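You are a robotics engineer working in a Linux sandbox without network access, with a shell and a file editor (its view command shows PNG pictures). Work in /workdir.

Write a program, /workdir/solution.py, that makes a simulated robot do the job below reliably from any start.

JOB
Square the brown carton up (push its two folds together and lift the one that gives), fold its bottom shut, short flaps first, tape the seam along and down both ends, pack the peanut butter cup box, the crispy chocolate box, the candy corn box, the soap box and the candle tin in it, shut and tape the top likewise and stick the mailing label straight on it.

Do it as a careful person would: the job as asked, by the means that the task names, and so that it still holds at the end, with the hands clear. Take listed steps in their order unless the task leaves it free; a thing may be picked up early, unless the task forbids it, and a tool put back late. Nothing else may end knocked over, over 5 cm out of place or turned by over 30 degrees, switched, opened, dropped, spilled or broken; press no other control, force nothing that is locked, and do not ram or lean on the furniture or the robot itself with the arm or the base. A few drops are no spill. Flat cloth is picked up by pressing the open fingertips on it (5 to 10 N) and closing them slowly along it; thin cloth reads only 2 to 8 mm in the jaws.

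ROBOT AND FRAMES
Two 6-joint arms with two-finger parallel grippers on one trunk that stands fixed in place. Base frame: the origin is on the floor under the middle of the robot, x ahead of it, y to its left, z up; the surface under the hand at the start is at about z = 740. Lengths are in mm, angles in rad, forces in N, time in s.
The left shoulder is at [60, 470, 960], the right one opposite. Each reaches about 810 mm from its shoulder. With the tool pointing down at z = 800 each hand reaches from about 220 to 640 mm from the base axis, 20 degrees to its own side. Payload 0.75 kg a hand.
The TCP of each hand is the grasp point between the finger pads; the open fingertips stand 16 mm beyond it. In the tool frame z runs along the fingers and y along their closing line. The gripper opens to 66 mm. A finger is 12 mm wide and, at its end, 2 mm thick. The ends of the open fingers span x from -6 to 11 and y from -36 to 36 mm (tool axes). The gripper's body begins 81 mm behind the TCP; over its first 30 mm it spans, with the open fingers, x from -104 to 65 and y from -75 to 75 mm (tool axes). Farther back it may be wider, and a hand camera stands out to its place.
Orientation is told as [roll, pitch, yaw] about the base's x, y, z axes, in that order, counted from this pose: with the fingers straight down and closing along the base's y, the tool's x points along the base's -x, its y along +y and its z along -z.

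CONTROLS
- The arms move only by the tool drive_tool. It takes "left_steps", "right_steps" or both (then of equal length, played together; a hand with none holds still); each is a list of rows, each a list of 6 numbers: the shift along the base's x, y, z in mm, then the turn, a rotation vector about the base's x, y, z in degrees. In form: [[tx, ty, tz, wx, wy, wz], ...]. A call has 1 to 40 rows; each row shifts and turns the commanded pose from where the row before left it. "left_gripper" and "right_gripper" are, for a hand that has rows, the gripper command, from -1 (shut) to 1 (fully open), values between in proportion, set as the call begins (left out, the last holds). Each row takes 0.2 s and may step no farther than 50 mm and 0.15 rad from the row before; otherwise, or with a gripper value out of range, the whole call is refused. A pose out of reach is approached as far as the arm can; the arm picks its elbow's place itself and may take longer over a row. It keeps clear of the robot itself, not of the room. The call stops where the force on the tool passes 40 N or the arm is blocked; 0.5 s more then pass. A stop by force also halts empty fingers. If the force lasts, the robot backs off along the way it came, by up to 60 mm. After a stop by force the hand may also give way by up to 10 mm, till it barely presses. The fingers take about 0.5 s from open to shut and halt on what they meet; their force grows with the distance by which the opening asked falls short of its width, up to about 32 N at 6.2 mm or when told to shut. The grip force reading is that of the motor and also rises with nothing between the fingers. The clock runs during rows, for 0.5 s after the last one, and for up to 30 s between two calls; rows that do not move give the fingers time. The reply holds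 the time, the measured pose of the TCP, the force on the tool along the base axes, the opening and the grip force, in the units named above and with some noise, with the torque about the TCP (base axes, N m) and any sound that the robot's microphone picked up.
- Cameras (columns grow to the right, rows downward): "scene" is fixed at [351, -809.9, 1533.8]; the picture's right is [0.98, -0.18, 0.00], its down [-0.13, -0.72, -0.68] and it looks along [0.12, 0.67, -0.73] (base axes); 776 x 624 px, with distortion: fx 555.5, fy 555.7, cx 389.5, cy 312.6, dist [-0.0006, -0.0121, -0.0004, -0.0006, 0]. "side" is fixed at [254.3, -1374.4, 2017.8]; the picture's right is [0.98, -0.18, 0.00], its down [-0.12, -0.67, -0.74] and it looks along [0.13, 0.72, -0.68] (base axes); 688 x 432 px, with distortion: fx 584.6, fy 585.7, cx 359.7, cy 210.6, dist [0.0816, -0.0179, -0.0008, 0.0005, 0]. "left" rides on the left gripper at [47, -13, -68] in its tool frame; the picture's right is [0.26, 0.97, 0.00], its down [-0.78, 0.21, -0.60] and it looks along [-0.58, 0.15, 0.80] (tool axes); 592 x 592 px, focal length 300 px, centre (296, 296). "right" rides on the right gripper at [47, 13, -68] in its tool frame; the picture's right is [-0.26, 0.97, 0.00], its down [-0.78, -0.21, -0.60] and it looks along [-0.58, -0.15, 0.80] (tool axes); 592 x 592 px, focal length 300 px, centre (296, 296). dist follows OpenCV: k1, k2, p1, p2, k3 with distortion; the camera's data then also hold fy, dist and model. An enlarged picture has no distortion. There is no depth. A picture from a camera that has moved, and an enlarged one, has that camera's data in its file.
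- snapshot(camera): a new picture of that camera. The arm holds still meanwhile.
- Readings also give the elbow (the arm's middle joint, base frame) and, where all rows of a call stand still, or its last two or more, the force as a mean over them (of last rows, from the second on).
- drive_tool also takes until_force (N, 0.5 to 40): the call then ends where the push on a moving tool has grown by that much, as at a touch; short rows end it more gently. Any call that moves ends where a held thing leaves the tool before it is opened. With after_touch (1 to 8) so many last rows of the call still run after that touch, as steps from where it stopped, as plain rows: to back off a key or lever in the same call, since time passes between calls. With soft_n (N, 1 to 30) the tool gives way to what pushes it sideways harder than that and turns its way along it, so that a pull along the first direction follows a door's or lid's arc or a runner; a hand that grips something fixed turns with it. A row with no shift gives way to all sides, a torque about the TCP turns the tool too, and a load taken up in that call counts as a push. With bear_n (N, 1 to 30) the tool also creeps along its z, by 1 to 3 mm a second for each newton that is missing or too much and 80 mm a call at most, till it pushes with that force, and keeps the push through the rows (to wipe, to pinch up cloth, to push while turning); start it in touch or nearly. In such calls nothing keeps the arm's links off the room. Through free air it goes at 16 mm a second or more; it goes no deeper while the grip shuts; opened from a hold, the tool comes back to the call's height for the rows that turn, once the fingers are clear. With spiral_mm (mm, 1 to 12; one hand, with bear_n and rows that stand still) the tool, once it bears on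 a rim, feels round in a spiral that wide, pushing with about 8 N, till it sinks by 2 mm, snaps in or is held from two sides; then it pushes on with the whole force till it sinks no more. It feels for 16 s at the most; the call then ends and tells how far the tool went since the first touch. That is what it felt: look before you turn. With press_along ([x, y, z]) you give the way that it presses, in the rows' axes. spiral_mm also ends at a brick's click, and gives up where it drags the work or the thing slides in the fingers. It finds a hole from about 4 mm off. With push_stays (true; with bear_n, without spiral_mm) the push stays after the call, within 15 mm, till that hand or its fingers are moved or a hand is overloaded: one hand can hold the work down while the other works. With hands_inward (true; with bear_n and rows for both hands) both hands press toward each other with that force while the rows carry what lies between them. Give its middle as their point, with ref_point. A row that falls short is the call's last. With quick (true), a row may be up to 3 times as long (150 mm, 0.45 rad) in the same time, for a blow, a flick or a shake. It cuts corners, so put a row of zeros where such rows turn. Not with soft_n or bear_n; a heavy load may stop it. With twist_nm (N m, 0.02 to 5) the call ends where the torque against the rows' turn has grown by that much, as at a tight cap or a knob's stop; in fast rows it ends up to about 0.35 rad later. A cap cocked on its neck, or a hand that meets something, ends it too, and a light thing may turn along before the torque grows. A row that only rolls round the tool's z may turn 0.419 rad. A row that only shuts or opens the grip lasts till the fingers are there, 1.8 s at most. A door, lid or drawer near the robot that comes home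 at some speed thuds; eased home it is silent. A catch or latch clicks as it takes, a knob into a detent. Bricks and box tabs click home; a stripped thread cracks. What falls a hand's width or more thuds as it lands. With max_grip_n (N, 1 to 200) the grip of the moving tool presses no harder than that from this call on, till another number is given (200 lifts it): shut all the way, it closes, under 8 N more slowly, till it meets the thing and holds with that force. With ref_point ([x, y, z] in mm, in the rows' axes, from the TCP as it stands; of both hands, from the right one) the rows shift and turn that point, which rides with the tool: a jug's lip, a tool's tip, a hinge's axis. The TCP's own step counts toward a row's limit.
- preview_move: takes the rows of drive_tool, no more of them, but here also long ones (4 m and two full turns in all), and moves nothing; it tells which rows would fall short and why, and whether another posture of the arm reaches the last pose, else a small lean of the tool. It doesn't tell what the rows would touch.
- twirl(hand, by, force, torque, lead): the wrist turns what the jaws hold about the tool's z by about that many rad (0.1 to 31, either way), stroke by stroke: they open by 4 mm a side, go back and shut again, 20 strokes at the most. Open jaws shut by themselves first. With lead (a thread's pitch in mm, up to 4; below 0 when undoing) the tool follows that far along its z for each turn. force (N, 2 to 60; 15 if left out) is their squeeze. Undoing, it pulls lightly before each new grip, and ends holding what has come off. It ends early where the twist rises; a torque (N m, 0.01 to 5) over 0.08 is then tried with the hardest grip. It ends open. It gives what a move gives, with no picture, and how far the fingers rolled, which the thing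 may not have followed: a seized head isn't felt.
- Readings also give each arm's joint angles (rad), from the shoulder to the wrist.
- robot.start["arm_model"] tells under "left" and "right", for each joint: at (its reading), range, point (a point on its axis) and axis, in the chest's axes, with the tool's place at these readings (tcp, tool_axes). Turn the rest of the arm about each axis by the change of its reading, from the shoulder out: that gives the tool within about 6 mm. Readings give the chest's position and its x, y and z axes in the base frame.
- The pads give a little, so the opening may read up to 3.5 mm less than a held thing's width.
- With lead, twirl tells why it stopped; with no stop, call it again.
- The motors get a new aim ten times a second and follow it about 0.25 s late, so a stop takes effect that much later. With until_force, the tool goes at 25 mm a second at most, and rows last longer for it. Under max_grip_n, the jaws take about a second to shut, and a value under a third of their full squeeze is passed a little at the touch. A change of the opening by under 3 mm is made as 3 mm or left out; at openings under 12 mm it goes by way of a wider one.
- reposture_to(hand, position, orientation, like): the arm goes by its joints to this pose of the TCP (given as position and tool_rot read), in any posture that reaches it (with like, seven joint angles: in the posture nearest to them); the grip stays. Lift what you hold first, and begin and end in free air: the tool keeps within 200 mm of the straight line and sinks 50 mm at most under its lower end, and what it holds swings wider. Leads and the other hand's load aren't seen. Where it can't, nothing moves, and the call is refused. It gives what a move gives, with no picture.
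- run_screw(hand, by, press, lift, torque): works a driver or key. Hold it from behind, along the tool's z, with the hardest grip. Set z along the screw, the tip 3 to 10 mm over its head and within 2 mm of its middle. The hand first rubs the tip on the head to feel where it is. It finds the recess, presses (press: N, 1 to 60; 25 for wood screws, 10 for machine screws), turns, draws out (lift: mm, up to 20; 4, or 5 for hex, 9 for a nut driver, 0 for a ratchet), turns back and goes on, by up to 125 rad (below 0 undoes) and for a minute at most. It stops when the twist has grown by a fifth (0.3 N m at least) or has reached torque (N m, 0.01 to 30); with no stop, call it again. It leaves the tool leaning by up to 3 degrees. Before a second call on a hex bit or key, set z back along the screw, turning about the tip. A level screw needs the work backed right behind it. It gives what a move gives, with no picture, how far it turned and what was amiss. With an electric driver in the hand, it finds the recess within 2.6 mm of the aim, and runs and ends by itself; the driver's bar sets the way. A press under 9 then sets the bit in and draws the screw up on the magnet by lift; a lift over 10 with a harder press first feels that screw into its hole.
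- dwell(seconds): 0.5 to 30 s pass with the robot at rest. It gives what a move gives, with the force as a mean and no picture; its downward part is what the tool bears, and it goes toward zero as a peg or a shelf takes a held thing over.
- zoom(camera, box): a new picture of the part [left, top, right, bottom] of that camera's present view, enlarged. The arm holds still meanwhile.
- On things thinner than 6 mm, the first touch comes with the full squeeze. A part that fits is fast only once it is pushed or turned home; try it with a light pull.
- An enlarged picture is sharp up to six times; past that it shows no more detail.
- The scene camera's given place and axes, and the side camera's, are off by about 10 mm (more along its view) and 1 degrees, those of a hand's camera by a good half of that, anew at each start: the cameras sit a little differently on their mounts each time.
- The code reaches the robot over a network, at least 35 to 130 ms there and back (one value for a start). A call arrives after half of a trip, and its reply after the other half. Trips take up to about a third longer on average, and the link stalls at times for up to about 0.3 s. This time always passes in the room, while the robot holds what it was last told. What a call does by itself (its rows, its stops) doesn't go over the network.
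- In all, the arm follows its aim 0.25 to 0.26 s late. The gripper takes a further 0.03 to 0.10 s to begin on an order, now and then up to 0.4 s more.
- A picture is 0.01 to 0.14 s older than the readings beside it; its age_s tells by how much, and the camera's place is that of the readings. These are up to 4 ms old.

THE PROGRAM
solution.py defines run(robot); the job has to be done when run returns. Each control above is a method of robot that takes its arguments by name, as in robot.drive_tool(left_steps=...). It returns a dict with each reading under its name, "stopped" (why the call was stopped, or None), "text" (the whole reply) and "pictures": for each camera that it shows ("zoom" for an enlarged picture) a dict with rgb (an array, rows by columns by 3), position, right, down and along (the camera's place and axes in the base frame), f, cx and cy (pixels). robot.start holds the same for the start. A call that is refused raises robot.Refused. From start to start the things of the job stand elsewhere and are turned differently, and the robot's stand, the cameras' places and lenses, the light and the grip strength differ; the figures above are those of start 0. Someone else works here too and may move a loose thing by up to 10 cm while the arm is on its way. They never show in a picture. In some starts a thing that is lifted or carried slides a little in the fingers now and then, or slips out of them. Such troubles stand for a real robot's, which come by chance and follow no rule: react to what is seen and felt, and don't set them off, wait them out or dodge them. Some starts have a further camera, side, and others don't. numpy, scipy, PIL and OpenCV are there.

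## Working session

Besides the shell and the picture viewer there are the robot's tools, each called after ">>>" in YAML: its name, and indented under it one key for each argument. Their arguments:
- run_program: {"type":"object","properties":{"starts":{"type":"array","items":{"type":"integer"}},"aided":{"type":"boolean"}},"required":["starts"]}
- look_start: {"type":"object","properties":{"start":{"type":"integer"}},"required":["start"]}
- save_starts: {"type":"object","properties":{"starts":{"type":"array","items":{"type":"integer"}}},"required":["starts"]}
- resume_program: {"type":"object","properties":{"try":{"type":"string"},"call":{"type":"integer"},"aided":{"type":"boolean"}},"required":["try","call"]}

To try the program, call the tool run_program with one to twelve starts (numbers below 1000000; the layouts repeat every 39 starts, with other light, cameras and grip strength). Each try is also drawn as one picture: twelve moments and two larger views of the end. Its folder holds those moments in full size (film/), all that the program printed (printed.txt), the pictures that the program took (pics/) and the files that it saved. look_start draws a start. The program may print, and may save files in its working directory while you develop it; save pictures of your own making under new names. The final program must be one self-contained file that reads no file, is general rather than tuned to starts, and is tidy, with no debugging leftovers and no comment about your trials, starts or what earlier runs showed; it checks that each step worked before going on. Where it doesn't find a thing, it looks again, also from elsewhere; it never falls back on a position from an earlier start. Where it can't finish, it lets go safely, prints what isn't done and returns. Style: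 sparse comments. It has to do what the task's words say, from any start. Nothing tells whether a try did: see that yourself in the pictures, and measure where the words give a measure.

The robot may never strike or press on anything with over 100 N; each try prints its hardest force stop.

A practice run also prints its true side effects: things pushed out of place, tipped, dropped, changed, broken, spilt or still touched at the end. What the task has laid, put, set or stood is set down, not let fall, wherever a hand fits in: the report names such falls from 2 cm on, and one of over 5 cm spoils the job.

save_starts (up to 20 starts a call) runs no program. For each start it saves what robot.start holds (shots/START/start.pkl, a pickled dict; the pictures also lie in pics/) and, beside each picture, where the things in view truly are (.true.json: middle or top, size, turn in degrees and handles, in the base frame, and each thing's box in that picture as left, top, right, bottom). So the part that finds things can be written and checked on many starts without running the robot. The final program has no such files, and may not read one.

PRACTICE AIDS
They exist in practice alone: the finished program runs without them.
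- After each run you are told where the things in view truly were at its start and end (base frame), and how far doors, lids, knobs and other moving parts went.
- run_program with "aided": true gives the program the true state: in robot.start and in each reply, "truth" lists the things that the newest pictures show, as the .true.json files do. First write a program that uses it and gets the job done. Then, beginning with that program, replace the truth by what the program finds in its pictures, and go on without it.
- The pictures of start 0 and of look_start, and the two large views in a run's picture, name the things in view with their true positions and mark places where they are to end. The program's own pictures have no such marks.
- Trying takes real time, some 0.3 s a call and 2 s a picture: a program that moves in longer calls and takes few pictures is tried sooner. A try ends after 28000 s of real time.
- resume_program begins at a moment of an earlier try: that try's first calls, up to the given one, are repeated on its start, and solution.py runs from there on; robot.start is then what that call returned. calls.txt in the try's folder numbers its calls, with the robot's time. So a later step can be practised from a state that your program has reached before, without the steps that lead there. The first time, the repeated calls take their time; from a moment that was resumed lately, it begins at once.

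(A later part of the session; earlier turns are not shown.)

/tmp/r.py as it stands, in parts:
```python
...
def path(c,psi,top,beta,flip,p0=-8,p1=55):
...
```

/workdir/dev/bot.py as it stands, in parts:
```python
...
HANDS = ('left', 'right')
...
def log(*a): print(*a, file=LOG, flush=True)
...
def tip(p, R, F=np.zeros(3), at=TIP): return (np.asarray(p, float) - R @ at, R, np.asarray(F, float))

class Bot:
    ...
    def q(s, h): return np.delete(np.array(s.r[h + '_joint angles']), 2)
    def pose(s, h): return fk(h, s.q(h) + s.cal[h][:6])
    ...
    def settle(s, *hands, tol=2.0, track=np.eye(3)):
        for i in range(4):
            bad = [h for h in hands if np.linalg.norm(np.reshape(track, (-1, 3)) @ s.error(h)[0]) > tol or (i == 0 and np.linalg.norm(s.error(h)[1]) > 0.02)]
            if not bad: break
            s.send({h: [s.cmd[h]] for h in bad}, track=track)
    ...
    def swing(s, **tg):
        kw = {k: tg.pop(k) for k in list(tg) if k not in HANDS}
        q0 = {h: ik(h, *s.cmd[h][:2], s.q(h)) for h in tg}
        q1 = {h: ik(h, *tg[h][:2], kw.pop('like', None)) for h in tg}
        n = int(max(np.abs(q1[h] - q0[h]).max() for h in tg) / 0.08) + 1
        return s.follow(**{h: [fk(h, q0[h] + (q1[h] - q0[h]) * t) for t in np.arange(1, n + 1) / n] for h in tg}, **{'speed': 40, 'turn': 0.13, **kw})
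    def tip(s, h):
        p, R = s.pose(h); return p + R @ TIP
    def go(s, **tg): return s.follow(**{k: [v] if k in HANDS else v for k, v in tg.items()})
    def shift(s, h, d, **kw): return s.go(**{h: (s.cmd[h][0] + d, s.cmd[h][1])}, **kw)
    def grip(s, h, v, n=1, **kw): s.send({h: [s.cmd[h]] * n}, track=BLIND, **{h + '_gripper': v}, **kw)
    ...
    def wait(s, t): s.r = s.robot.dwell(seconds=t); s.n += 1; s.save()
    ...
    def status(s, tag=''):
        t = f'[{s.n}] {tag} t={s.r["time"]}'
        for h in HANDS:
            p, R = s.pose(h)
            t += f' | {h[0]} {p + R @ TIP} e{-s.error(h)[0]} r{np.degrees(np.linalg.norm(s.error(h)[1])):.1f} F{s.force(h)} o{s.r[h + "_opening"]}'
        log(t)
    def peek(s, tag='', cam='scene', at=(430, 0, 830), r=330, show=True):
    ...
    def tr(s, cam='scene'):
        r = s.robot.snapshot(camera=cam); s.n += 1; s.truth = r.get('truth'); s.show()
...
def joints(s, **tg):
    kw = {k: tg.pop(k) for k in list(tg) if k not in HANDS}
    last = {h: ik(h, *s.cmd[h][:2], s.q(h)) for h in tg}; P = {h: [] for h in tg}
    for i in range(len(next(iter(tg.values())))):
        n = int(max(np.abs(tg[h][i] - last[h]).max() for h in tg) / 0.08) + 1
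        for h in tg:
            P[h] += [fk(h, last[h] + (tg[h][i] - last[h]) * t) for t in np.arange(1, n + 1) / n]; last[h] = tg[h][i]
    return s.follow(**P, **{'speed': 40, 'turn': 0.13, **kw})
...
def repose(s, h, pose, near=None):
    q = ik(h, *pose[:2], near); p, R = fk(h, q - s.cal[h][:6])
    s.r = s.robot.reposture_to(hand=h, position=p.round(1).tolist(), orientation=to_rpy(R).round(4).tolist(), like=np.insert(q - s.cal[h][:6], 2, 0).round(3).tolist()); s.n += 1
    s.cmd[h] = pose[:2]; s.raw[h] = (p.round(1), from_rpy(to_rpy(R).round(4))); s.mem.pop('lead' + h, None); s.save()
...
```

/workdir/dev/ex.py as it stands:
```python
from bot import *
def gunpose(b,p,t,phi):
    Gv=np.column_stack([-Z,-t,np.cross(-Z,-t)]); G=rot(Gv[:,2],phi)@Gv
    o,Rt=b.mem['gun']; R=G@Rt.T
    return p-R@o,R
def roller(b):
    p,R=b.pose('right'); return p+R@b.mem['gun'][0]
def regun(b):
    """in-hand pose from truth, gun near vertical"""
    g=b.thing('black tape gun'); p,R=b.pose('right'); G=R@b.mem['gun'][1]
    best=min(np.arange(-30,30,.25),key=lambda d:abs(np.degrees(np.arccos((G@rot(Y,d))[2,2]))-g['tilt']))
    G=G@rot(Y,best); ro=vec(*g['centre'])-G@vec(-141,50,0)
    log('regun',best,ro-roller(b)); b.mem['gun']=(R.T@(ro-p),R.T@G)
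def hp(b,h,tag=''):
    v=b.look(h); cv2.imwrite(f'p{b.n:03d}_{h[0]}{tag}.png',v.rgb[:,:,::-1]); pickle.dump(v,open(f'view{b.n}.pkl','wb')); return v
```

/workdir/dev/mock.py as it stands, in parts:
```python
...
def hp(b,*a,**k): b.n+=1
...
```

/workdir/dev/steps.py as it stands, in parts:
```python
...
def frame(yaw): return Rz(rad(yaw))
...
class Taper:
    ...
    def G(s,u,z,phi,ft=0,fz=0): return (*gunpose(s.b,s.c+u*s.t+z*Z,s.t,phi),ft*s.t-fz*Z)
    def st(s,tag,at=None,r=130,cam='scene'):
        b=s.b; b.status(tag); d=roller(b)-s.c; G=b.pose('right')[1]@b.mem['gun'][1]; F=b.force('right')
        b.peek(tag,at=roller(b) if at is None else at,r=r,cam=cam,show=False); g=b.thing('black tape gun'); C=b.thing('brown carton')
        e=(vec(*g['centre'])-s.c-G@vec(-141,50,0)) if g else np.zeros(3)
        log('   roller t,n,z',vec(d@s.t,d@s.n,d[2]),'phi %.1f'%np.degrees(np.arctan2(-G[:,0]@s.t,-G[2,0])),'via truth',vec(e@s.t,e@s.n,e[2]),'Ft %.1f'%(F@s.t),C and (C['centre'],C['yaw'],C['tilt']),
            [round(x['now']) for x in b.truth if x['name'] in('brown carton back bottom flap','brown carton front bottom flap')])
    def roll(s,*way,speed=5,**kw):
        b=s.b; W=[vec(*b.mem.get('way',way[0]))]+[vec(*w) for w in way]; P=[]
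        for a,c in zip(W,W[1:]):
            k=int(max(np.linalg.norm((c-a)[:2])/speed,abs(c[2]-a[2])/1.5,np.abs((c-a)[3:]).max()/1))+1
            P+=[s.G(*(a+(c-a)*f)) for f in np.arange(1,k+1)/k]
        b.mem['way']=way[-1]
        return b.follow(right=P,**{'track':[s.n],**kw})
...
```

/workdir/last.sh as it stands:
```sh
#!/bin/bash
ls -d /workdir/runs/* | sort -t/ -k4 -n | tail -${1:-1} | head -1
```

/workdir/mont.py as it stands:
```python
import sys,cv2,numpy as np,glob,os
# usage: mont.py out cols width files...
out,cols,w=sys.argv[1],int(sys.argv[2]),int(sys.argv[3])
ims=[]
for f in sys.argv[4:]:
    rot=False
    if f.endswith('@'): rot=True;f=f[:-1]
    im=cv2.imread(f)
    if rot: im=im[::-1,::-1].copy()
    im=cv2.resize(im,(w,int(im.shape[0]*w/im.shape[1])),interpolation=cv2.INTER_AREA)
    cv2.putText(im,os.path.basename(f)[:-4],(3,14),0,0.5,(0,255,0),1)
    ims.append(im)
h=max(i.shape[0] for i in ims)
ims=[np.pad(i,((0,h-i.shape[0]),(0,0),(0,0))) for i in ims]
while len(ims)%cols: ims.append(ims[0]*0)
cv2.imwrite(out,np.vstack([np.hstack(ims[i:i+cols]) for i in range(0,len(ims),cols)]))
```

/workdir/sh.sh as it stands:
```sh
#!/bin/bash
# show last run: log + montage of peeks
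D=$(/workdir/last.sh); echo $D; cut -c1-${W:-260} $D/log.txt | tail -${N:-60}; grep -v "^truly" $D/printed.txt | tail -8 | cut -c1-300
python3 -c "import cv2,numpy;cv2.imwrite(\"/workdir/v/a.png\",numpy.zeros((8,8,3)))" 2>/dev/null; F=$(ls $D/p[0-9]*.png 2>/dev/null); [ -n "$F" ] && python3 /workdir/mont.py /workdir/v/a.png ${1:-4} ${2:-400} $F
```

```bash
cd /workdir; for r in 029 032 033 035 036; do echo "=== $r"; cut -c1-230 runs/${r}_start16/log.txt; done; cat dev/mock.py; cat dev/lay.py
```

```text
=== 029
[139] resumed t=338.0 | l [413.   41.2 978.2] e[-7.1 -6.2  1.5] r0.5 F[ 4.6 -2.1 -1. ] o66.0 | r [395.5 -82.  974.9] e[-4.4  5.3 -1.8] r0.1 F[ 2.5  2.9 -0.4] o66.0
[141]  t=345.8 | l [ 348.6   14.4 1032.9] e[-3.5 -2.9  2.9] r2.6 F[ 3.3 -4.8  0.8] o66.0 | r [ 348.5 -342.9  875.1] e[-2.4  0.1  7.4] r1.2 F[2.2 2.4 0. ] o66.0
[145]  t=349.7 | l [351.3  17.7 985.3] e[-0.8  0.4  0.3] r0.5 F[0.4 0.2 1.4] o66.0 | r [ 388.3 -341.7  807.4] e[ 1.4  1.3 -0.3] r0.3 F[-2.1 -0.5  1.9] o66.0
[146] straddle t=352.4 | l [350.4  19.3 932.4] e[-1.7  2.   3.4] r0.9 F[ 1.6 -1.8 10.8] o65.2 | r [ 388.4 -341.7  807.4] e[ 1.5  1.3 -0.2] r0.3 F[-1.7 -0.1  0.8] o66.0
      C [368.0, -87.0, 876.0] y-26.0 t90, back B=89, back wall=92, black tape gun [458.0, -326.0, 775.0] y0.0 t0, front B=89, left B=100, left wall=88, right B=100
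[152] down t=357.7 | l [350.1  19.9 931.1] e[-2.   2.6  2.1] r0.9 F[ 0.2 -2.5 11. ] o65.2 | r [ 415.8 -343.2  755.9] e[-2.  -0.2 -0.3] r0.3 F[ 2.7  1.7 -2. ] o66.0
[153] grip t=359.4 | l [350.1  19.5 931.3] e[-1.9  2.2  2.3] r1.0 F[ 2.  -2.7 10.7] o65.2 | r [ 417.8 -343.2  756.3] e[ 0.  -0.2  0.1] r0.2 F[-4.4 -1.6  5.7] o21.8
[154] lift t=362.4 | l [350.4  19.6 931.4] e[-1.6  2.3  2.4] r0.9 F[ 0.3 -0.6 13.2] o65.2 | r [ 419.7 -343.1  874.7] e[ 1.9 -0.1 -1.5] r1.1 F[ 0.7  0.2 -8. ] o21.8
[158] vert t=372.5 | l [350.2  20.1 930.6] e[-1.9  2.8  1.6] r0.8 F[ 0.5 -0.4 11.6] o65.5 | r [ 617.5  -89.9 1055.5] e[-0.1  1.5 -0.7] r0.3 F[ 9.2  4.2 -2.6] o21.8
      C [368.0, -87.0, 876.0] y-26.0 t90, back B=90, back wall=92, black tape gun [626.0, -112.0, 1012.0] y67.0 t98, front B=90, left B=100, left T=-0, left wall=88, right B=100
regun 8.25 [10.1 20.5 -2. ]
[161] near t=375.3 | l [350.2  20.1 930.6] e[-1.9  2.8  1.6] r0.8 F[ 0.3 -1.1 12. ] o65.5 | r [ 586.8  -73.  1052.2] e[-1.4 -1.1  0.6] r0.4 F[ 1.3  1.7 -5.3] o21.8
[547.  -79.6 870.6]
      C [368.0, -87.0, 876.0] y-26.0 t90, back B=90, back wall=92, black tape gun [593.0, -100.0, 1010.0] y-155.0 t89, front B=90, left B=100, left T=-0, left wall=88, right B=100
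=== 032
[146] resumed t=352.4 | l [350.4  19.3 932.4] e[-1.7  2.   3.4] r0.9 F[ 1.8 -1.  10.4] o65.2 | r [ 388.4 -341.7  807.4] e[ 1.5  1.3 -0.2] r0.3 F[-2.6 -1.1  0.9] o66.0
[0.54, 0.13, 2.46, -1.36, 0.27, 1.8]
[148] flipped t=362.7 | l [350.1  19.5 931.3] e[-1.9  2.2  2.3] r1.0 F[ 0.8 -1.1 12.4] o65.2 | r [ 429.8 -342.1  867.4] e[1.8 0.9 1.6] r1.8 F[ 3.6  1.6 -1.2] o66.0
[0.51, 0.02, 2.37, -1.06, 0.35, -1.71]
[150] pre t=365.6 | l [350.4  19.6 931.4] e[-1.6  2.3  2.4] r0.9 F[ 0.3 -1.3 10.9] o65.2 | r [ 428.  -344.   799.9] e[ 0. -1. -1.] r0.7 F[0.4 0.6 0.5] o66.0
[152] down t=367.6 | l [350.4  19.6 931.4] e[-1.6  2.3  2.4] r0.9 F[ 0.8 -1.4 11.2] o65.2 | r [ 427.  -343.7  757. ] e[-1.  -0.7  1.1] r0.4 F[-1.6 -1.2  2.6] o66.0
[0.52, 0.41, 2.43, -2.35, 0.43, -0.34]
[153] grip t=369.3 | l [350.4  19.6 931.4] e[-1.6  2.3  2.4] r0.9 F[-0.1 -0.8 12.4] o65.2 | r [ 428.1 -342.9  756.3] e[0.1 0.1 0.5] r0.6 F[-3.1 -0.6  2.7] o21.8
      C [368.0, -87.0, 876.0] y-26.0 t90, back B=90, back wall=92, black tape gun [459.0, -328.0, 775.0] y1.0 t0, front B=90, left B=100, left wall=88
[156] lift t=373.1 | l [350.2  20.1 930.6] e[-1.9  2.8  1.6] r0.8 F[ 0.  -0.5 12.5] o65.2 | r [ 431.4 -343.4  896.4] e[ 3.4 -0.4  0.5] r1.4 F[ 0.8  0.  -7.4] o22.0
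      C [368.0, -87.0, 876.0] y-26.0 t90, back B=90, back wall=92, black tape gun [464.0, -328.0, 908.0] y1.0 t11, front B=90, left B=100, left T=-0, left wall=88, right B=100
[162] vert t=384.2 | l [350.2  20.1 930.6] e[-1.9  2.8  1.6] r0.8 F[-0.6 -0.2 12.3] o65.5 | r [ 610.4  -87.7 1061.9] e[ 0.2  0.2 -1.3] r0.6 F[ 3.6  3.  -5.7] o21.8
   roller t,n,z [-198.6   -0.1  888.9] phi 4.5 via truth [-199.2    4.6  883.5] Ft -1.9 ([368.0, -87.0, 876.0], -26.0, 90) [90, 90]
[0.48, 0.63, 0.84, 0.52, 0.94, -0.83] [0.47, 0.62, 0.85, 0.56, 0.93, -0.86]
regun 11.25 [14.6 28.7 -2.8]
[[0.652, 0.01, 0.758], [0.008, -1.0, 0.006], [0.758, 0.002, -0.652]] [132.1  34.4 133.7]
[169] near t=389.8 | l [350.2  20.1 930.6] e[-1.9  2.8  1.6] r0.8 F[ 0.2 -0.7 10.7] o65.5 | r [ 577.5  -69.3 1044.9] e[-1.5  0.7  1. ] r0.2 F[-3.1 -1.7 -7.2] o21.8
   roller t,n,z [-153.3   -0.   871. ] phi 1.9 via truth [-154.1   -1.   870.5] Ft 2.0 ([368.0, -87.0, 876.0], -26.0, 90) [90, 90]
=== 033
[169] resumed t=389.8 | l [350.2  20.1 930.6] e[-1.9  2.8  1.6] r0.8 F[ 0.9  0.5 11.5] o65.5 | r [ 577.5  -69.3 1044.9] e[-1.5  0.7  1. ] r0.2 F[-4.3 -2.5 -7.5] o21.8
[170] press t=391.2 | l [350.2  20.1 930.6] e[-1.9  2.8  1.6] r0.8 F[-0.8  1.1 12.2] o65.5 | r [ 564.1  -62.2 1037.5] e[ 1.2  1.9 -2.3] r0.9 F[12.8  4.5 -1.3] o22.0
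   roller t,n,z [-136.3    2.2  863.7] phi 1.2 via truth [-137.3    1.8  864. ] Ft -9.5 ([368.0, -87.0, 876.0], -26.0, 90) [90, 90]
SOUND 172 heard rip
[172] up t=394.5 | l [350.5  20.2 930.8] e[-1.6  2.9  1.8] r0.7 F[-0.9 -0.5 11.8] o65.5 | r [ 549.1  -56.5 1109.7] e[-4.8  5.3  9.4] r1.9 F[-4.7 -7.  -6.2] o22.0
   roller t,n,z [-129.4    2.7  934.4] phi 4.1 via truth [-130.6    1.8  934.8] Ft 1.2 ([368.0, -87.0, 876.0], -26.0, 90) [90, 90]
SOUND 174 heard rip, rip, rip
[174] top t=401.7 | l [348.5  18.9 930.9] e[-3.5  1.6  1.9] r0.3 F[-1.6  1.9  7.9] o66.0 | r [ 394.5   14.4 1114.4] e[-8.   2.2 -0.6] r3.9 F[9.3 2.9 6. ] o22.0
   roller t,n,z [-11.9  -1.5 940.9] phi 21.5 via truth [-13.3  -1.8 941.5] Ft -7.1 ([367.0, -88.0, 877.0], -26.0, 90) [90, 90]
SOUND 178 heard rip
[182] held t=411.8 | l [436.   56.3 931. ] e[0.2 4.2 2. ] r1.5 F[-0.4  1.7 14.1] o66.0 | r [ 363.    30.2 1115.3] e[-40.6  21.2  -0.3] r5.0 F[0.3 0.8 1.6] o21.8
   roller t,n,z [ 25.8   1.3 941.2] phi 20.4 via truth [ 25.    0.8 940.5] Ft 0.1 ([362.0, -87.0, 876.0], -26.0, 90) [90, 90]
SOUND 184 heard rip, rip, rip
[184] top2 t=417.6 | l [435.5  56.2 930.5] e[-0.3  4.   1.5] r1.7 F[-1.3  1.3 13.1] o66.0 | r [ 213.9   95.4 1081.5] e[-22.3  -1.6  -5.6] r3.4 F[ 1.1 -5.2  2.5] o22.0
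   roller t,n,z [119.3 -11.2 935.9] phi 44.6 via truth [118.7 -11.4 937.5] Ft -3.3 ([362.0, -87.0, 876.0], -26.0, 90) [90, 90]
[186] corner t=420.0 | l [435.5  56.2 930.5] e[-0.3  4.   1.5] r1.7 F[-0.9  0.7 13.6] o66.0 | r [ 201.2  116.7 1082.2] e[3.1 4.6 1.9] r1.8 F[ 1.  -6.6 -5.8] o21.8
   roller t,n,z [136.2   5.5 938.9] phi 46.5 via truth [135.7   4.5 938.7] Ft -3.8 ([362.0, -87.0, 876.0], -26.0, 90) [90, 90]
SOUND 188 heard rip
[188] down t=423.9 | l [435.5  56.2 930.5] e[-0.3  4.   1.5] r1.7 F[-0.7  0.4 13.7] o66.0 | r [ 224.8  109.5 1042.3] e[ 52.7 -11.5  57.9] r12.9 F[-1.4  0.8  8.5] o23.0
   roller t,n,z [ 83.6  12.8 923.9] phi 58.4 via truth [ 82.2  11.8 928.6] Ft 1.6 ([362.0, -87.0, 876.0], -26.0, 90) [90, 90]
      C [362.0, -87.0, 876.0] y-26.0 t90, back B=90, back wall=92, black tape gun [251.0, 75.0, 1045.0] y-25.0 t88, front B=90, left B=100, left wall=88, right B=100, right wall=88
=== 035
[186] resumed t=420.0 | l [435.5  56.2 930.5] e[-0.3  4.   1.5] r1.7 F[-0.5  2.3 12.9] o66.0 | r [ 201.2  116.7 1082.2] e[3.1 4.6 1.9] r1.8 F[-0.2 -8.3 -6.5] o21.8
[187] out t=421.5 | l [435.5  56.2 930.5] e[-0.3  4.   1.5] r1.7 F[-1.4  2.1 12.9] o66.0 | r [ 199.2  113.2 1098.4] e[22.4 -6.6 18.2] r5.4 F[ 0.3 -8.6 -6.3] o21.8
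   roller t,n,z [126.9   3.9 958.2] phi 48.3 via truth [127.6   3.2 957.8] Ft -4.0 ([362.0, -87.0, 876.0], -26.0, 90) [90, 90]
[189] round t=423.5 | l [435.5  56.2 930.5] e[-0.3  4.   1.5] r1.7 F[-2.   1.4 13.1] o66.0 | r [ 188.3  118.8 1064.5] e[5.5 2.  6.6] r1.9 F[-0.4  1.3 -1.5] o21.8
   roller t,n,z [142.9   4.2 921.6] phi 46.7 via truth [141.5   3.5 921.9] Ft 0.9 ([362.0, -87.0, 876.0], -26.0, 90) [90, 90]
[191] press t=424.9 | l [435.5  56.2 930.5] e[-0.3  4.   1.5] r1.7 F[-1.   0.9 12.6] o66.0 | r [ 196.6  114.8 1058.1] e[3.9 1.9 3.6] r2.0 F[-4.2 11.4 -1.7] o22.0
   roller t,n,z [133.3   3.4 915.6] phi 46.9 via truth [132.9   2.3 914.1] Ft 8.8 ([362.0, -87.0, 876.0], -26.0, 90) [90, 90]
SOUND 193 heard rip
[193] down t=427.8 | l [435.8  56.  930.5] e[0.  3.9 1.5] r1.7 F[-0.7  0.9 12.8] o66.0 | r [ 194.7  111.7 1014.3] e[ 4.  -0.8  6.8] r1.9 F[-2.8  2.2 -0.7] o22.0
   roller t,n,z [132.1   1.  872.8] phi 47.5 via truth [132.9  -0.5 872.9] Ft 3.5 ([362.0, -87.0, 876.0], -26.0, 90) [90, 90]
SOUND 195 heard snap
[195] 35 t=430.3 | l [436.   56.3 930.3] e[0.2 4.2 1.3] r1.8 F[ 0.1  0.4 11.9] o66.0 | r [ 213.8  100.9 1021.1] e[-0.9  0.4 -3. ] r2.5 F[-4.8 10.2 -2.4] o22.0
   roller t,n,z [137.  -0. 863.] phi 37.1 via truth [137.4  -1.9 862.4] Ft 8.8 ([362.0, -87.0, 876.0], -26.0, 90) [90, 90]
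[197] 25 t=432.5 | l [436.   56.3 930.3] e[0.2 4.2 1.3] r1.8 F[-0.1  0.5 12.4] o66.0 | r [ 231.6   91.1 1037.7] e[-7.6  3.6  1.8] r2.3 F[-4.3 10.2  1. ] o22.0
   roller t,n,z [147.4  -0.1 867.8] phi 26.4 via truth [147.7  -1.9 866.5] Ft 8.3 ([362.0, -87.0, 876.0], -26.0, 90) [90, 90]
[199] off t=434.7 | l [436.   56.3 930.3] e[0.2 4.2 1.3] r1.8 F[-1.6  1.1 13.4] o66.0 | r [ 214.3   98.  1027.8] e[-1.6 -7.4 -8.1] r1.0 F[-0.5 -6.  -6.3] o22.0
   roller t,n,z [168.2  -7.4 857.9] phi 25.7 via truth [169.1  -9.5 856.3] Ft -2.2 ([362.0, -87.0, 876.0], -26.0, 90) [90, 90]
[201] away t=437.7 | l [436.   56.3 930.3] e[0.2 4.2 1.3] r1.8 F[-1.5  0.6 12.8] o66.0 | r [ 257.1   84.  1137.1] e[-6.2 -1.1 -8.4] r1.7 F[-1.5 -7.4 -8.4] o22.0
   roller t,n,z [175.1  -3.7 961.6] phi 8.9 via truth [175.8  -5.4 961. ] Ft -1.9 ([362.0, -87.0, 876.0], -26.0, 90) [90, 90]
      C [363.0, -85.0, 876.0] y-26.0 t90, back B=90, back wall=92, black tape gun [266.0, 54.0, 1108.0] y-51.0 t86, front B=90, left B=100, left wall=88, right B=100, right wall=88
      C [363.0, -85.0, 876.0] y-26.0 t90, back B=90, back wall=92, black tape gun [266.0, 54.0, 1108.0] y-51.0 t86, front B=90, left B=100, left wall=88, right B=100, right wall=88
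=== 036
[203] resumed t=439.4 | l [457.9  94.7 989.1] e[ 0.2 -2.4  0.1] r0.5 F[ 0.5  0.8 -2.4] o66.0 | r [ 256.8   83.9 1137.2] e[-6.8 -1.5 -8.2] r1.9 F[-2.8 -8.1 -8.9] o22.0
[207] over t=457.4 | l [ 372.5  260.3 1013.7] e[-3.5  0.3  9.7] r2.9 F[ 0.4 -1.  -1.1] o66.0 | r [ 427.  -342.9  958.6] e[-1.5  0.1  2.1] r0.3 F[ 3.   2.9 -4.6] o21.8
[209] low t=460.9 | l [ 372.6  260.8 1014.5] e[-3.4  0.8 10.5] r2.9 F[ 0.6 -1.3 -0.8] o66.0 | r [ 427.8 -343.9  806.1] e[-0.8 -0.9 -0.5] r0.3 F[-2.2 -1.6 -1.7] o21.8
      C [363.0, -85.0, 876.0] y-26.0 t90, back B=90, back wall=92, black tape gun [462.0, -330.0, 819.0] y-1.0 t8, front T=1, left B=100, left wall=88
[211] down t=463.7 | l [ 372.6  260.8 1014.5] e[-3.4  0.8 10.5] r2.9 F[ 0.5 -0.6 -0.1] o66.0 | r [ 426.1 -344.2  756.8] e[-2.4 -1.2 -0.7] r0.6 F[-3.6 -1.3  5.7] o21.8
      C [363.0, -85.0, 876.0] y-26.0 t90, back B=90, back wall=92, black tape gun [458.0, -330.0, 775.0] y-1.0 t0, front T=1, left B=100, left wall=88
      C [363.0, -85.0, 876.0] y-26.0 t90, back B=90, back wall=92, black tape gun [458.0, -330.0, 775.0] y-1.0 t0, front T=1, left B=100, left wall=88
"""dry run of solution.py: kinematics only"""
import sys,os,re,runpy,pickle; sys.path.insert(0,'/workdir/dev'); os.makedirs('/tmp/m',exist_ok=True); os.chdir('/tmp/m'); open('log.txt','w')
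from bot import *
import bot
src=open('/workdir/solution.py').read(); m=re.search(r"Bot\(robot,'(\w+)',(\d+)\)",src)
st=pickle.load(open(f'/workdir/runs/{m[1]}/st/{m[2]}','rb'))
class Mock:
    def __init__(s):
        s.t=0; s.cmd=dict(st[2]); s.q={h:st[4].get('q'+h) for h in HANDS}
        for h in HANDS:
            if s.q[h] is None: s.q[h]=ik(h,*s.cmd[h])
        s.start=s.reply(); s.o={}
    def reply(s):
        r=dict(time=round(s.t,1),stopped=None,text='')
        for h in HANDS:
            p,R=s.cmd[h]; r.update({h+'_position':p,h+'_tool_rot':to_rpy(R),h+'_joint angles':np.insert(s.q[h],2,0),h+'_force':[0,0,0],h+'_ft_torque':[0,0,0],h+'_opening':22})
        return r
    def drive_tool(s,**k):
        out=''
        for h in HANDS:
            Q=[s.q[h]]
            for r in k.get(h+'_steps',[]):
                assert np.linalg.norm(r[:3])<=50 and np.linalg.norm(r[3:])<=8.59,r
                p,R=s.cmd[h]; s.cmd[h]=(p+r[:3],rotv(np.radians(r[3:]))@R); s.q[h]=ik(h,*s.cmd[h],s.q[h]); Q.append(s.q[h]); n=len(Q)
            if len(Q)>1:
                Q=np.array(Q); d=np.abs(np.diff(Q,axis=0)).max(); mg=min(margin(q) for q in Q)
                if d>0.25 or mg<0.15 or '-v' in sys.argv: out+=f' {h} step {d:.2f} margin {mg:.2f} q {Q[-1].round(2).tolist()}'
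        s.t+=n*.2+.5
        if out: print('  call',B.n+1,out)
        return s.reply()
    def dwell(s,seconds): s.t+=seconds; return s.reply()
    def reposture_to(s,hand,position,orientation,like):
        s.cmd[hand]=(vec(*position),from_rpy(orientation)); s.q[hand]=ik(hand,*s.cmd[hand],np.delete(like,2)); return s.reply()
import lay
def nop(s,*a,**k): s.n+=1; s.truth=list(lay.things(16).values())
Bot.peek=Bot.tr=nop
Bot.settle=lambda *a,**k:None
init=Bot.__init__
def i2(s,*a):
    global B; B=s; init(s,*a)
Bot.__init__=i2
import ex
def hp(b,*a,**k): b.n+=1
ex.hp=hp; ex.regun=lambda b:None
r=Mock(); runpy.run_path('/workdir/solution.py')['run'](r); print('mock ok',round(r.t))
import sys; sys.path.insert(0,'/workdir/dev')
import json,numpy as np,cv2
from kin import *
def things(s):
    th={}
    for c in ['scene','left','right','side']:
        try: d=json.load(open(f'/workdir/shots/{s}/pics/000_{c}.true.json'))
        except: continue
        for t in d['things']: th[t['name']]=t
    return th
def rect(c,w,h,yaw):
    R=Rz(np.radians(yaw))[:2,:2]; return np.array([c[:2]+R@vec(a*w/2,b*h/2) for a,b in((1,1),(-1,1),(-1,-1),(1,-1))])
def layout(s):
    th=things(s);L={}
    c=th['brown carton'];L['yaw']=c['yaw']+90;R=Rz(np.radians(L['yaw']));L['c']=vec(*c['centre'])+R@vec(0,-85,0)
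    l=th['mailing label'];L['tyaw']=l['yaw']+90;Rt=Rz(np.radians(L['tyaw']));L['label']=vec(*l['centre'])
    L['roller']=L['label']+Rt@vec(135,93,-46)
    L['treats']=[th[n] for n in('peanut butter cup box','crispy chocolate box','candy corn box','soap box','candle tin')]
    t=th['candle tin'];L['byaw']=t['yaw'];L['board']=vec(*t['centre'])+Rz(np.radians(t['yaw']))@vec(-9.5,128,0)
    return L
if __name__=='__main__':
    ims=[]
    for s in range(39):
        L=layout(s);im=np.full((150,270,3),255,np.uint8);P=lambda p:np.array([(680-np.asarray(p)[...,1])/5,(860-np.asarray(p)[...,0])/5]).T.astype(np.int32)
        Rt=Rz(np.radians(L['tyaw']))
        cv2.fillPoly(im,[P(rect(L['label']+Rt@vec(-5,74,0),330,280,L['tyaw']))],(200,200,200))
        cv2.fillPoly(im,[P(rect(L['board'],200,320,L['byaw']))],(200,230,230))
        cv2.polylines(im,[P(rect(L['c'],274,410,L['yaw']))],1,(0,80,160))
        cv2.polylines(im,[P(rect(L['c'],101,410,L['yaw']))],1,(0,80,160))
        roll=L['roller']+Rt@vec(-109,58,0)
        cv2.circle(im,tuple(P(roll)),11,(0,128,255),-1);cv2.line(im,tuple(P(L['roller']+Rt@vec(-167,33,0))),tuple(P(L['roller']+Rt@vec(-294,33,0))),0,4)
        cv2.fillPoly(im,[P(rect(L['label']+Rt@vec(26,0,0),118,120,L['tyaw']))],(90,90,90))
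        for t in L['treats']: cv2.fillPoly(im,[P(rect(vec(*t['centre']),*t['size'][:2],t['yaw']))],(0,160,0))
        for y in(470,-470): cv2.circle(im,tuple(P(vec(60,y))),118,(255,150,150),1)
        cv2.putText(im,str(s),(2,12),0,0.45,(0,0,255));ims.append(im)
        R=Rz(np.radians(L['yaw']));fr=L['c']+R@vec(0,-205,0);fl=L['c']+R@vec(0,205,0)
        dt=min(-cv2.pointPolygonTest(rect(vec(*t['centre']),*t['size'][:2],t['yaw']).astype(np.float32),tuple(fl[:2]),True) for t in L['treats'])
        db=-cv2.pointPolygonTest(rect(L['board'],200,320,L['byaw']).astype(np.float32),tuple(fl[:2]),True)
        dk=-cv2.pointPolygonTest(rect(L['label']+Rt@vec(-5,74,0),330,280,L['tyaw']).astype(np.float32),tuple(fr[:2]),True)
        print(s,'roll %.0f tb %.0f treat %.0f brd %.0f;'%(np.linalg.norm((fr-roll)[:2])-54,dk,dt,db),end=' ')
    ims+=[ims[0]*0]*3
    cv2.imwrite('/workdir/v/a.png',np.vstack([np.hstack(ims[i:i+7]) for i in range(0,42,7)]))
```

```bash
cd /workdir; cat > solution.py <<'E'
import sys; sys.path.insert(0,'/workdir/dev')
from steps import *
def run(robot):
    b=Bot(robot,'047_start16',438); b.watch=['black tape gun','C']
    T=Taper(b,(398,-17),61.3); G,st,n,t,c,roll=T.G,T.st,T.n,T.t,T.c,T.roll
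    top=845
    ro=vec(598,-382,775); F=frame(-1)
    Rg=F@rot(Y,-38)@R0@Rz(np.pi); g=ro+F@vec(-184,33,-9)
    RL=aim(-t*0.5-Z*0.866,y=n)
    b.go(**{h:(b.cmd[h][0]+Z*50,b.cmd[h][1]) for h in HANDS})
    b.swing(left=tip(c+70*t+(top+100)*Z,RL),right=(vec(400,-343,960),R0),left_gripper=1,right_gripper=1)
    b.go(left=tip(c+70*t+(top+56)*Z,RL)); b.settle('left')
    b.go(left=tip(c+70*t+top*Z,RL,-5*Z),speed=6,track=[n,t]); b.status('straddle'); b.tr()
    b.repose('right',(g+Z*110,Rg)); b.status('flipped'); log(b.q('right').round(2).tolist())
    b.go(right=(g+Z*45,Rg),speed=10); b.settle('right')
    b.go(right=(g,Rg),speed=8); b.settle('right'); b.status('down')
    b.grip('right',-1,5,max_grip_n=200); b.status('grip')
    p,R=b.pose('right'); b.mem['gun']=(vec(132.1,34.4,133.7),Rot.from_matrix([[0.652,0,0.758],[0,-1,0],[0.758,0,-0.652]]).as_matrix()); b.mem['loadright']=(4.1,R.T@vec(60,15,0))
    b.shift('right',vec(0,0,140),speed=10); b.status('lift'); hp(b,'right')
    b.joints(right=[ik('right',*G(-200,top-20,5)[:2])],turn=.07); b.settle('right'); st('vert',r=280); hp(b,'right')
    b.mem['pointright']=b.mem['gun'][0]
    b.go(right=G(-155,top-66,2),speed=8); b.settle('right'); st('near',r=200)
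    b.mem['way']=(-155,top-66,2,0,0); z=top+12.5
    roll((-136,top-68,2,3,0),track=[n,Z]); st('press',cam='side')
    roll((-136,top-40,3,3,0),track=[n,Z]); st('mid',cam='side')
    roll((-136,top-10,5,3,0),track=[n,Z]); st('up',cam='side')
    roll((-137,z+4,10,0,0),track=[n,Z]); st('over',cam='side')
    roll((-112,z+4,14,1,0),(-108,z,15,2,2),(-85,z,18,2.5,4),(-45,z,25,2.5,4)); roll((-45,z,25,0,4));  st('top',r=200,cam='side')
    RL=aim(-n*np.sin(.7)-Z*np.cos(.7),y=-t)
    b.go(left=(b.cmd['left'][0]+Z*30+t*30,b.cmd['left'][1]))
    b.go(left=tip(c+68*n+60*t+(top+31)*Z,RL)); b.go(left=tip(c+68*n+(top+16)*Z,RL)); b.settle('left')
    b.go(left=tip(c+68*n+top*Z,RL,-5*Z),speed=6,track=[n,t]); st('held',r=200)
    roll((-35,z,26,2,4),(30,z,36,2,4)); st('top1',r=200)
    roll((90,z,45,2,4)); st('top2',r=200)
    roll((120,z,45,1.5,2)); st('top3',r=200)
    roll((150,z,44,0,0),track=[n]); st('out',r=150)
    roll((147,top-14,45,0,0),track=[n,Z,t]); st('round',r=150)
    roll((136,top-15,45,-2,0),track=[n,Z]); st('press',r=150)
    roll((136,top-66,46,-2,0),track=[n,Z]); st('down',r=150)
    roll((136,top-66,33,-2,0),track=[n,Z]); st('35',r=150)
    roll((170,top-66,28,0,0),track=[n,Z]); 
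    roll((170,top+50,10,0,0),speed=15,track=[n,Z]); st('away',r=250,cam='side')
    b.go(left=(b.cmd['left'][0]+Z*60+n*50,b.cmd['left'][1])); b.go(left=(vec(380,260,1020),R0)); b.peek('end',at=c+800*Z,r=200); b.peek('end',at=c+800*Z,r=200,cam='side'); b.wait(.5)
E
python3 dev/mock.py
```

```text
Traceback (most recent call last):
  File "/workdir/dev/mock.py", line 6, in <module>
    st=pickle.load(open(f'/workdir/runs/{m[1]}/st/{m[2]}','rb'))
                   ~~~~^^^^^^^^^^^^^^^^^^^^^^^^^^^^^^^^^^^^^^^^
FileNotFoundError: [Errno 2] No such file or directory: '/workdir/runs/047_start16/st/438'
```

```bash
cd /workdir; ls runs/047_start16/st | sort -n | tail -3; sed -i "s/'047_start16',438/'047_start16',439/" solution.py; python3 dev/mock.py
```

```text
436
437
439
  call 468  left step 0.31 margin 0.65 q [0.62, 0.58, 1.47, 0.79, 1.14, -1.82]
mock ok 83
```

>>> resume_program:
  try: "047_start16"
  call: 439
  aided: true

```text
start 16: the program ran to its end; ended at 919 s after 66 calls; force stops 0; side effects: parcel gun is still touched; picture: runs/048_start16/film.png
truly, at the start (base frame, mm): brown carton middle [439.0, 75.0, 742.0], turned -90.0 degrees; peanut butter cup box middle [611.0, 437.0, 760.0], turned -6.0 degrees; brown carton inside top [394.0, 75.0, 828.0], turned -90.0 degrees; crispy chocolate box middle [601.0, 345.0, 759.0], turned -4.0 degrees; candy corn box middle [477.0, 452.0, 761.0], turned -9.0 degrees; soap box middle [472.0, 359.0, 761.0], turned -6.0 degrees; candle tin middle [384.0, 408.0, 764.0], turned -96.0 degrees; mailing label middle [464.0, -469.0, 821.0], turned -90.0 degrees; brown carton back bottom flap middle [345.0, -95.0, 752.0], turned to 0.0 degrees (shut 90.0, open 0.0); brown carton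 front bottom flap middle [345.0, 75.0, 742.0], turned to 0.0 degrees (shut 90.0, open 0.0); brown carton left bottom flap middle [349.0, 110.0, 749.0], turned to 0.0 degrees (shut 90.0, open 0.0); brown carton back wall middle [439.0, -95.0, 752.0], turned to 178.0 degrees (shut 90.0, open 0.0); brown carton right bottom flap middle [349.0, -130.0, 745.0], turned to -0.0 degrees (shut 90.0, open 0.0); brown carton left wall middle [439.0, 110.0, 749.0], turned to 2.0 degrees (shut 90.0, open 0.0); brown carton right wall middle [439.0, -130.0, 745.0], turned to 2.0 degrees (shut 90.0, open 0.0); brown carton back top flap middle [533.0, -95.0, 752.0], turned to 0.0 degrees (shut 90.0, open 0.0)
truly, at the end (base frame, mm): brown carton middle [361.0, -92.0, 792.0], turned 151.0 degrees; crispy chocolate box middle [382.0, 34.0, 760.0], turned -29.0 degrees; candy corn box middle [383.0, 40.0, 788.0], turned -28.0 degrees; candle tin middle [390.0, -44.0, 791.0], turned -94.0 degrees; mailing label middle [464.0, -469.0, 821.0], turned -90.0 degrees; black tape gun middle [272.0, 52.0, 1029.0], turned -48.0 degrees; brown carton right top flap middle [331.0, 24.0, 839.0], turned to 89.7 degrees (shut 90.0, open 0.0); brown carton back top flap middle [418.0, 25.0, 844.0], turned to 88.7 degrees (shut 90.0, open 0.0); brown carton right wall middle [293.0, 44.0, 792.0], turned to 87.8 degrees (shut 90.0, open 0.0); brown carton front top flap middle [381.0, -54.0, 845.0], turned to 87.8 degrees (shut 90.0, open 0.0); brown carton back wall middle [438.0, 63.0, 792.0], turned to 92.2 degrees (shut 90.0, open 0.0); brown carton left top flap middle [468.0, -53.0, 839.0], turned to 90.1 degrees (shut 90.0, open 0.0); treat board middle [512.0, 403.0, 743.0], turned -96.0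 degrees; brown carton back bottom flap middle [418.0, 25.0, 742.0], turned to 90.0 degrees (shut 90.0, open 0.0); brown carton front bottom flap middle [381.0, -54.0, 742.0], turned to 90.0 degrees (shut 90.0, open 0.0); brown carton left wall middle [507.0, -73.0, 792.0], turned to 87.8 degrees (shut 90.0, open 0.0)
truly, parts that move: brown carton back bottom flap turns from 90 (shut) to 0 (open) degrees: 0 at the start, 0 to 90 on the way, 90 at the end; brown carton front bottom flap turns from 90 (shut) to 0 (open) degrees: 0 at the start, 0 to 90 on the way, 90 at the end; brown carton left bottom flap turns from 90 (shut) to 0 (open) degrees: 0 at the start, 0 to 96.4 on the way, 96.1 at the end; brown carton back wall turns from 90 (shut) to 0 (open) degrees: 178 at the start, 92.2 to 178 on the way, 92.2 at the end; brown carton right bottom flap turns from 90 (shut) to 0 (open) degrees: -0 at the start, -0 to 89.7 on the way, 89.7 at the end; brown carton left wall turns from 90 (shut) to 0 (open) degrees: 2 at the start, 2 to 87.8 on the way, 87.8 at the end; brown carton right wall turns from 90 (shut) to 0 (open) degrees: 2 at the start, 2 to 87.8 on the way, 87.8 at the end; brown carton back top flap turns from 90 (shut) to 0 (open) degrees: 0 at the start, 0 to 90.3 on the way, 88.7 at the end
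```

```bash
cd /workdir; W=210 N=70 ./sh.sh 6 320 | sed -E 's/\| l \[[^|]*\|/|/'
```

```text
/workdir/runs/048_start16
[439] resumed t=821.5 | r [319.2 -93.7 925.8] e[-1.2  0.2  0.6] r0.1 F[ 2.7  4.2 -0.4] o66.0
[443] straddle t=829.7 | r [ 395.7 -341.5  946.8] e[-0.3  1.5  2.8] r1.1 F[-2.8 -0.9 -0.5] o66.0
      C [358.0, -94.0, 792.0] y151.0 t90, back B=90, back T=89, back wall=92, front T=88, left B=96, left T=90, right B=90, right T=90, right wall=88
[445] flipped t=832.1 | r [ 427.3 -348.4  858.6] e[-0.3 -2.4 -7.3] r1.4 F[ 2.3  1.5 -1.7] o66.0
[0.51, 0.04, 2.4, -1.24, 0.35, -1.51]
[450] down t=838.9 | r [ 427.5 -346.2  755.4] e[-0.2 -0.1 -0.5] r0.3 F[-2.1 -0.3  2. ] o66.0
[451] grip t=840.5 | r [ 427.6 -345.7  755.5] e[ 0.   0.4 -0.4] r0.3 F[-2.   0.3  0.2] o22.0
[452] lift t=844.2 | r [ 431.1 -345.1  895.5] e[ 3.5  0.9 -0.3] r1.1 F[ 0.8  1.  -5.6] o21.8
[456] vert t=854.1 | r [ 601.  -104.3  998.8] e[ 0.9  0.1 -1.3] r0.3 F[ 9.9  5.2 -2.7] o21.8
   roller t,n,z [-200.1    0.8  823.8] phi 4.8 via truth [-201.7   -6.5  826.3] Ft -6.2 ([358.0, -94.0, 792.0], 151.0, 90) [90]
[463] near t=860.1 | r [569.6 -87.1 954.9] e[1.9 0.8 1.8] r0.4 F[-2.3 -1.2 -4.7] o21.8
   roller t,n,z [-156.3    1.6  780.8] phi 2.2 via truth [-158.4   -5.4  784.2] Ft 1.4 ([358.0, -94.0, 792.0], 151.0, 90) [90]
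[465] press t=861.8 | r [548.9 -75.4 948.6] e[-7.   5.5 -1.4] r1.7 F[11.4  1.4 -4.6] o22.2
   roller t,n,z [-127.2    1.4  775.6] phi 0.4 via truth [-130.1   -4.2  778.7] Ft -9.3 ([358.0, -94.0, 792.0], 151.0, 90) [90, 90]
[467] mid t=863.8 | r [543.5 -72.4 973.2] e[-10.9   6.4  -5.2] r2.5 F[ 5.5 -2.8 -9.1] o22.5
   roller t,n,z [-123.4    0.4  799.8] phi 1.0 via truth [-128.1   -5.2  803.1] Ft -6.2 ([358.0, -94.0, 792.0], 150.0, 90) [90, 90]
[469] up t=866.0 | r [ 538.8  -68.4 1008.4] e[-10.6   7.   -0.8] r2.8 F[ 6.3 -1.8 -8.3] o22.5
   roller t,n,z [-123.4    1.1  834.2] phi 2.9 via truth [-127.5   -4.2  837.6] Ft -6.4 ([358.0, -94.0, 792.0], 150.0, 90) [90]
[471] over t=868.1 | r [ 533.   -69.  1030.4] e[ 0.1 -6.6 -6.6] r1.5 F[ 3.3  3.1 -4.9] o21.8
   roller t,n,z [-140.3   -5.7  854.9] phi 10.2 via truth [-142.5   -8.4  856.4] Ft -1.4 ([358.0, -94.0, 792.0], 150.0, 90) [90]
FAR 473 right [ 35.6 -19.    0.5] ['heard: rip']
SOUND 473 heard rip
[474] top t=874.8 | r [ 410.9   -0.9 1031.9] e[-3.3 -2.9  3.3] r1.5 F[ 1.2  3.3 -3.9] o21.8
   roller t,n,z [-43.5  -4.1 860.8] phi 24.4 via truth [-44.7  -7.4 862. ] Ft 0.5 ([358.0, -94.0, 792.0], 150.0, 90) [90, 90]
[480] held t=883.8 | r [ 411.4   -0.8 1034.6] e[-0.8 -3.   6.4] r1.1 F[ 1.6  1.7 -3.1] o21.8
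   roller t,n,z [-45.7  -3.  863.9] phi 25.0 via truth [-47.1  -6.4 864.1] Ft -0.6 ([357.0, -92.0, 792.0], 150.0, 90) [90]
FAR 482 right [ 22.8 -11.8  -1.6] ['heard: rip, rip']
SOUND 482 heard rip, rip
[482] top1 t=888.1 | r [ 300.5   61.1 1021.6] e[-22.8  11.8   1.6] r2.6 F[ 0.1 -4.1 -0.7] o21.8
   roller t,n,z [ 55.7  -0.6 859.1] phi 33.7 via truth [ 54.7  -4.  859.9] Ft -2.1 ([357.0, -92.0, 792.0], 150.0, 90) [90]
SOUND 484 heard rip, rip
[484] top2 t=891.5 | r [ 227.2   98.2 1006.9] e[-19.7   7.    1. ] r2.7 F[ 1.  -4.6  0.5] o21.8
   roller t,n,z [110.6  -3.4 858.5] phi 43.5 via truth [108.2  -6.1 859.3] Ft -3.1 ([357.0, -92.0, 792.0], 150.0, 90) [90]
[486] top3 t=893.7 | r [ 206.3  113.4 1006.8] e[-12.1   7.3   2.2] r1.3 F[ 0.6 -7.9 -5.3] o21.8
   roller t,n,z [134.1   0.6 859.7] phi 44.4 via truth [133.   -1.8 860.3] Ft -4.3 ([357.0, -92.0, 792.0], 150.0, 90) [90]
FAR 488 right [-19.5  -3.9 -25.1] []
[488] out t=895.9 | r [ 201.4  125.5 1023.6] e[19.5  3.9 25.1] r4.3 F[ 0.3 -7.9 -6.1] o21.8
   roller t,n,z [134.8  12.7 882.6] phi 48.2 via truth [132.7  10.9 883.7] Ft -4.1 ([357.0, -92.0, 792.0], 150.0, 90) [90]
FAR 490 right [-14.    1.9 -22.8] []
[490] round t=897.9 | r [194.1 119.2 991.5] e[14.  -1.9 22.8] r5.2 F[-0.9  5.8 -2.5] o21.8
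   roller t,n,z [133.8   5.  853.8] phi 49.9 via truth [132.1   3.  853.9] Ft 3.6 ([357.0, -92.0, 792.0], 150.0, 90) [90]
[492] press t=899.4 | r [199.2 117.  990.2] e[ 6.5  4.9 18.9] r3.7 F[-6.7  9.5 -1.3] o22.0
   roller t,n,z [132.7   7.5 848.9] phi 48.2 via truth [131.5   5.3 849.8] Ft 10.4 ([357.0, -92.0, 792.0], 150.0, 90) [90]
FAR 494 right [  2.8 -20.1 -46.5] ['heard: rip']
SOUND 494 heard rip
[494] down t=902.5 | r [171.1 126.  956.5] e[-2.8 20.1 46.5] r10.8 F[-9.5 10.1 12.3] o22.8
   roller t,n,z [148.1  16.3 825.5] phi 53.2 via truth [147.5  10.2 829. ] Ft 13.2 ([357.0, -93.0, 792.0], 150.0, 90) [90]
FAR 496 right [16.9  3.5 20.1] []
[496] 35 t=905.2 | r [199.9  91.2 918.5] e[-16.9  -3.5 -20.1] r5.8 F[-8.9  8.6  0.5] o22.2
   roller t,n,z [149.2 -11.2 758.9] phi 36.5 via truth [149.4 -13.5 759. ] Ft 11.9 ([360.0, -93.0, 792.0], 151.0, 90) [90]
FAR 498 right [ 3.2 14.1 24. ] []
[499] away t=910.7 | r [ 264.8   79.6 1052. ] e[  0.8  -6.1 -18.4] r1.8 F[ 0.4  1.  -7.3] o22.0
   roller t,n,z [166.3  -5.  876.6] phi 10.3 via truth [167.1  -5.2 877.4] Ft 0.1 ([360.0, -93.0, 792.0], 151.0, 90) [90, 90]
      C [361.0, -92.0, 792.0] y151.0 t90, back B=90, back T=89, back wall=92, black tape gun [272.0, 52.0, 1028.0] y-49.0 t87, front T=88, left B=96, left T=90, left wall=88, right T=90, right wall=88
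      C [361.0, -92.0, 792.0] y151.0 t90, back B=90, back T=89, back wall=92, black tape gun [272.0, 52.0, 1029.0] y-48.0 t87, front B=90, front T=88, left T=90, left wall=88, right T=90, right wall=88
```

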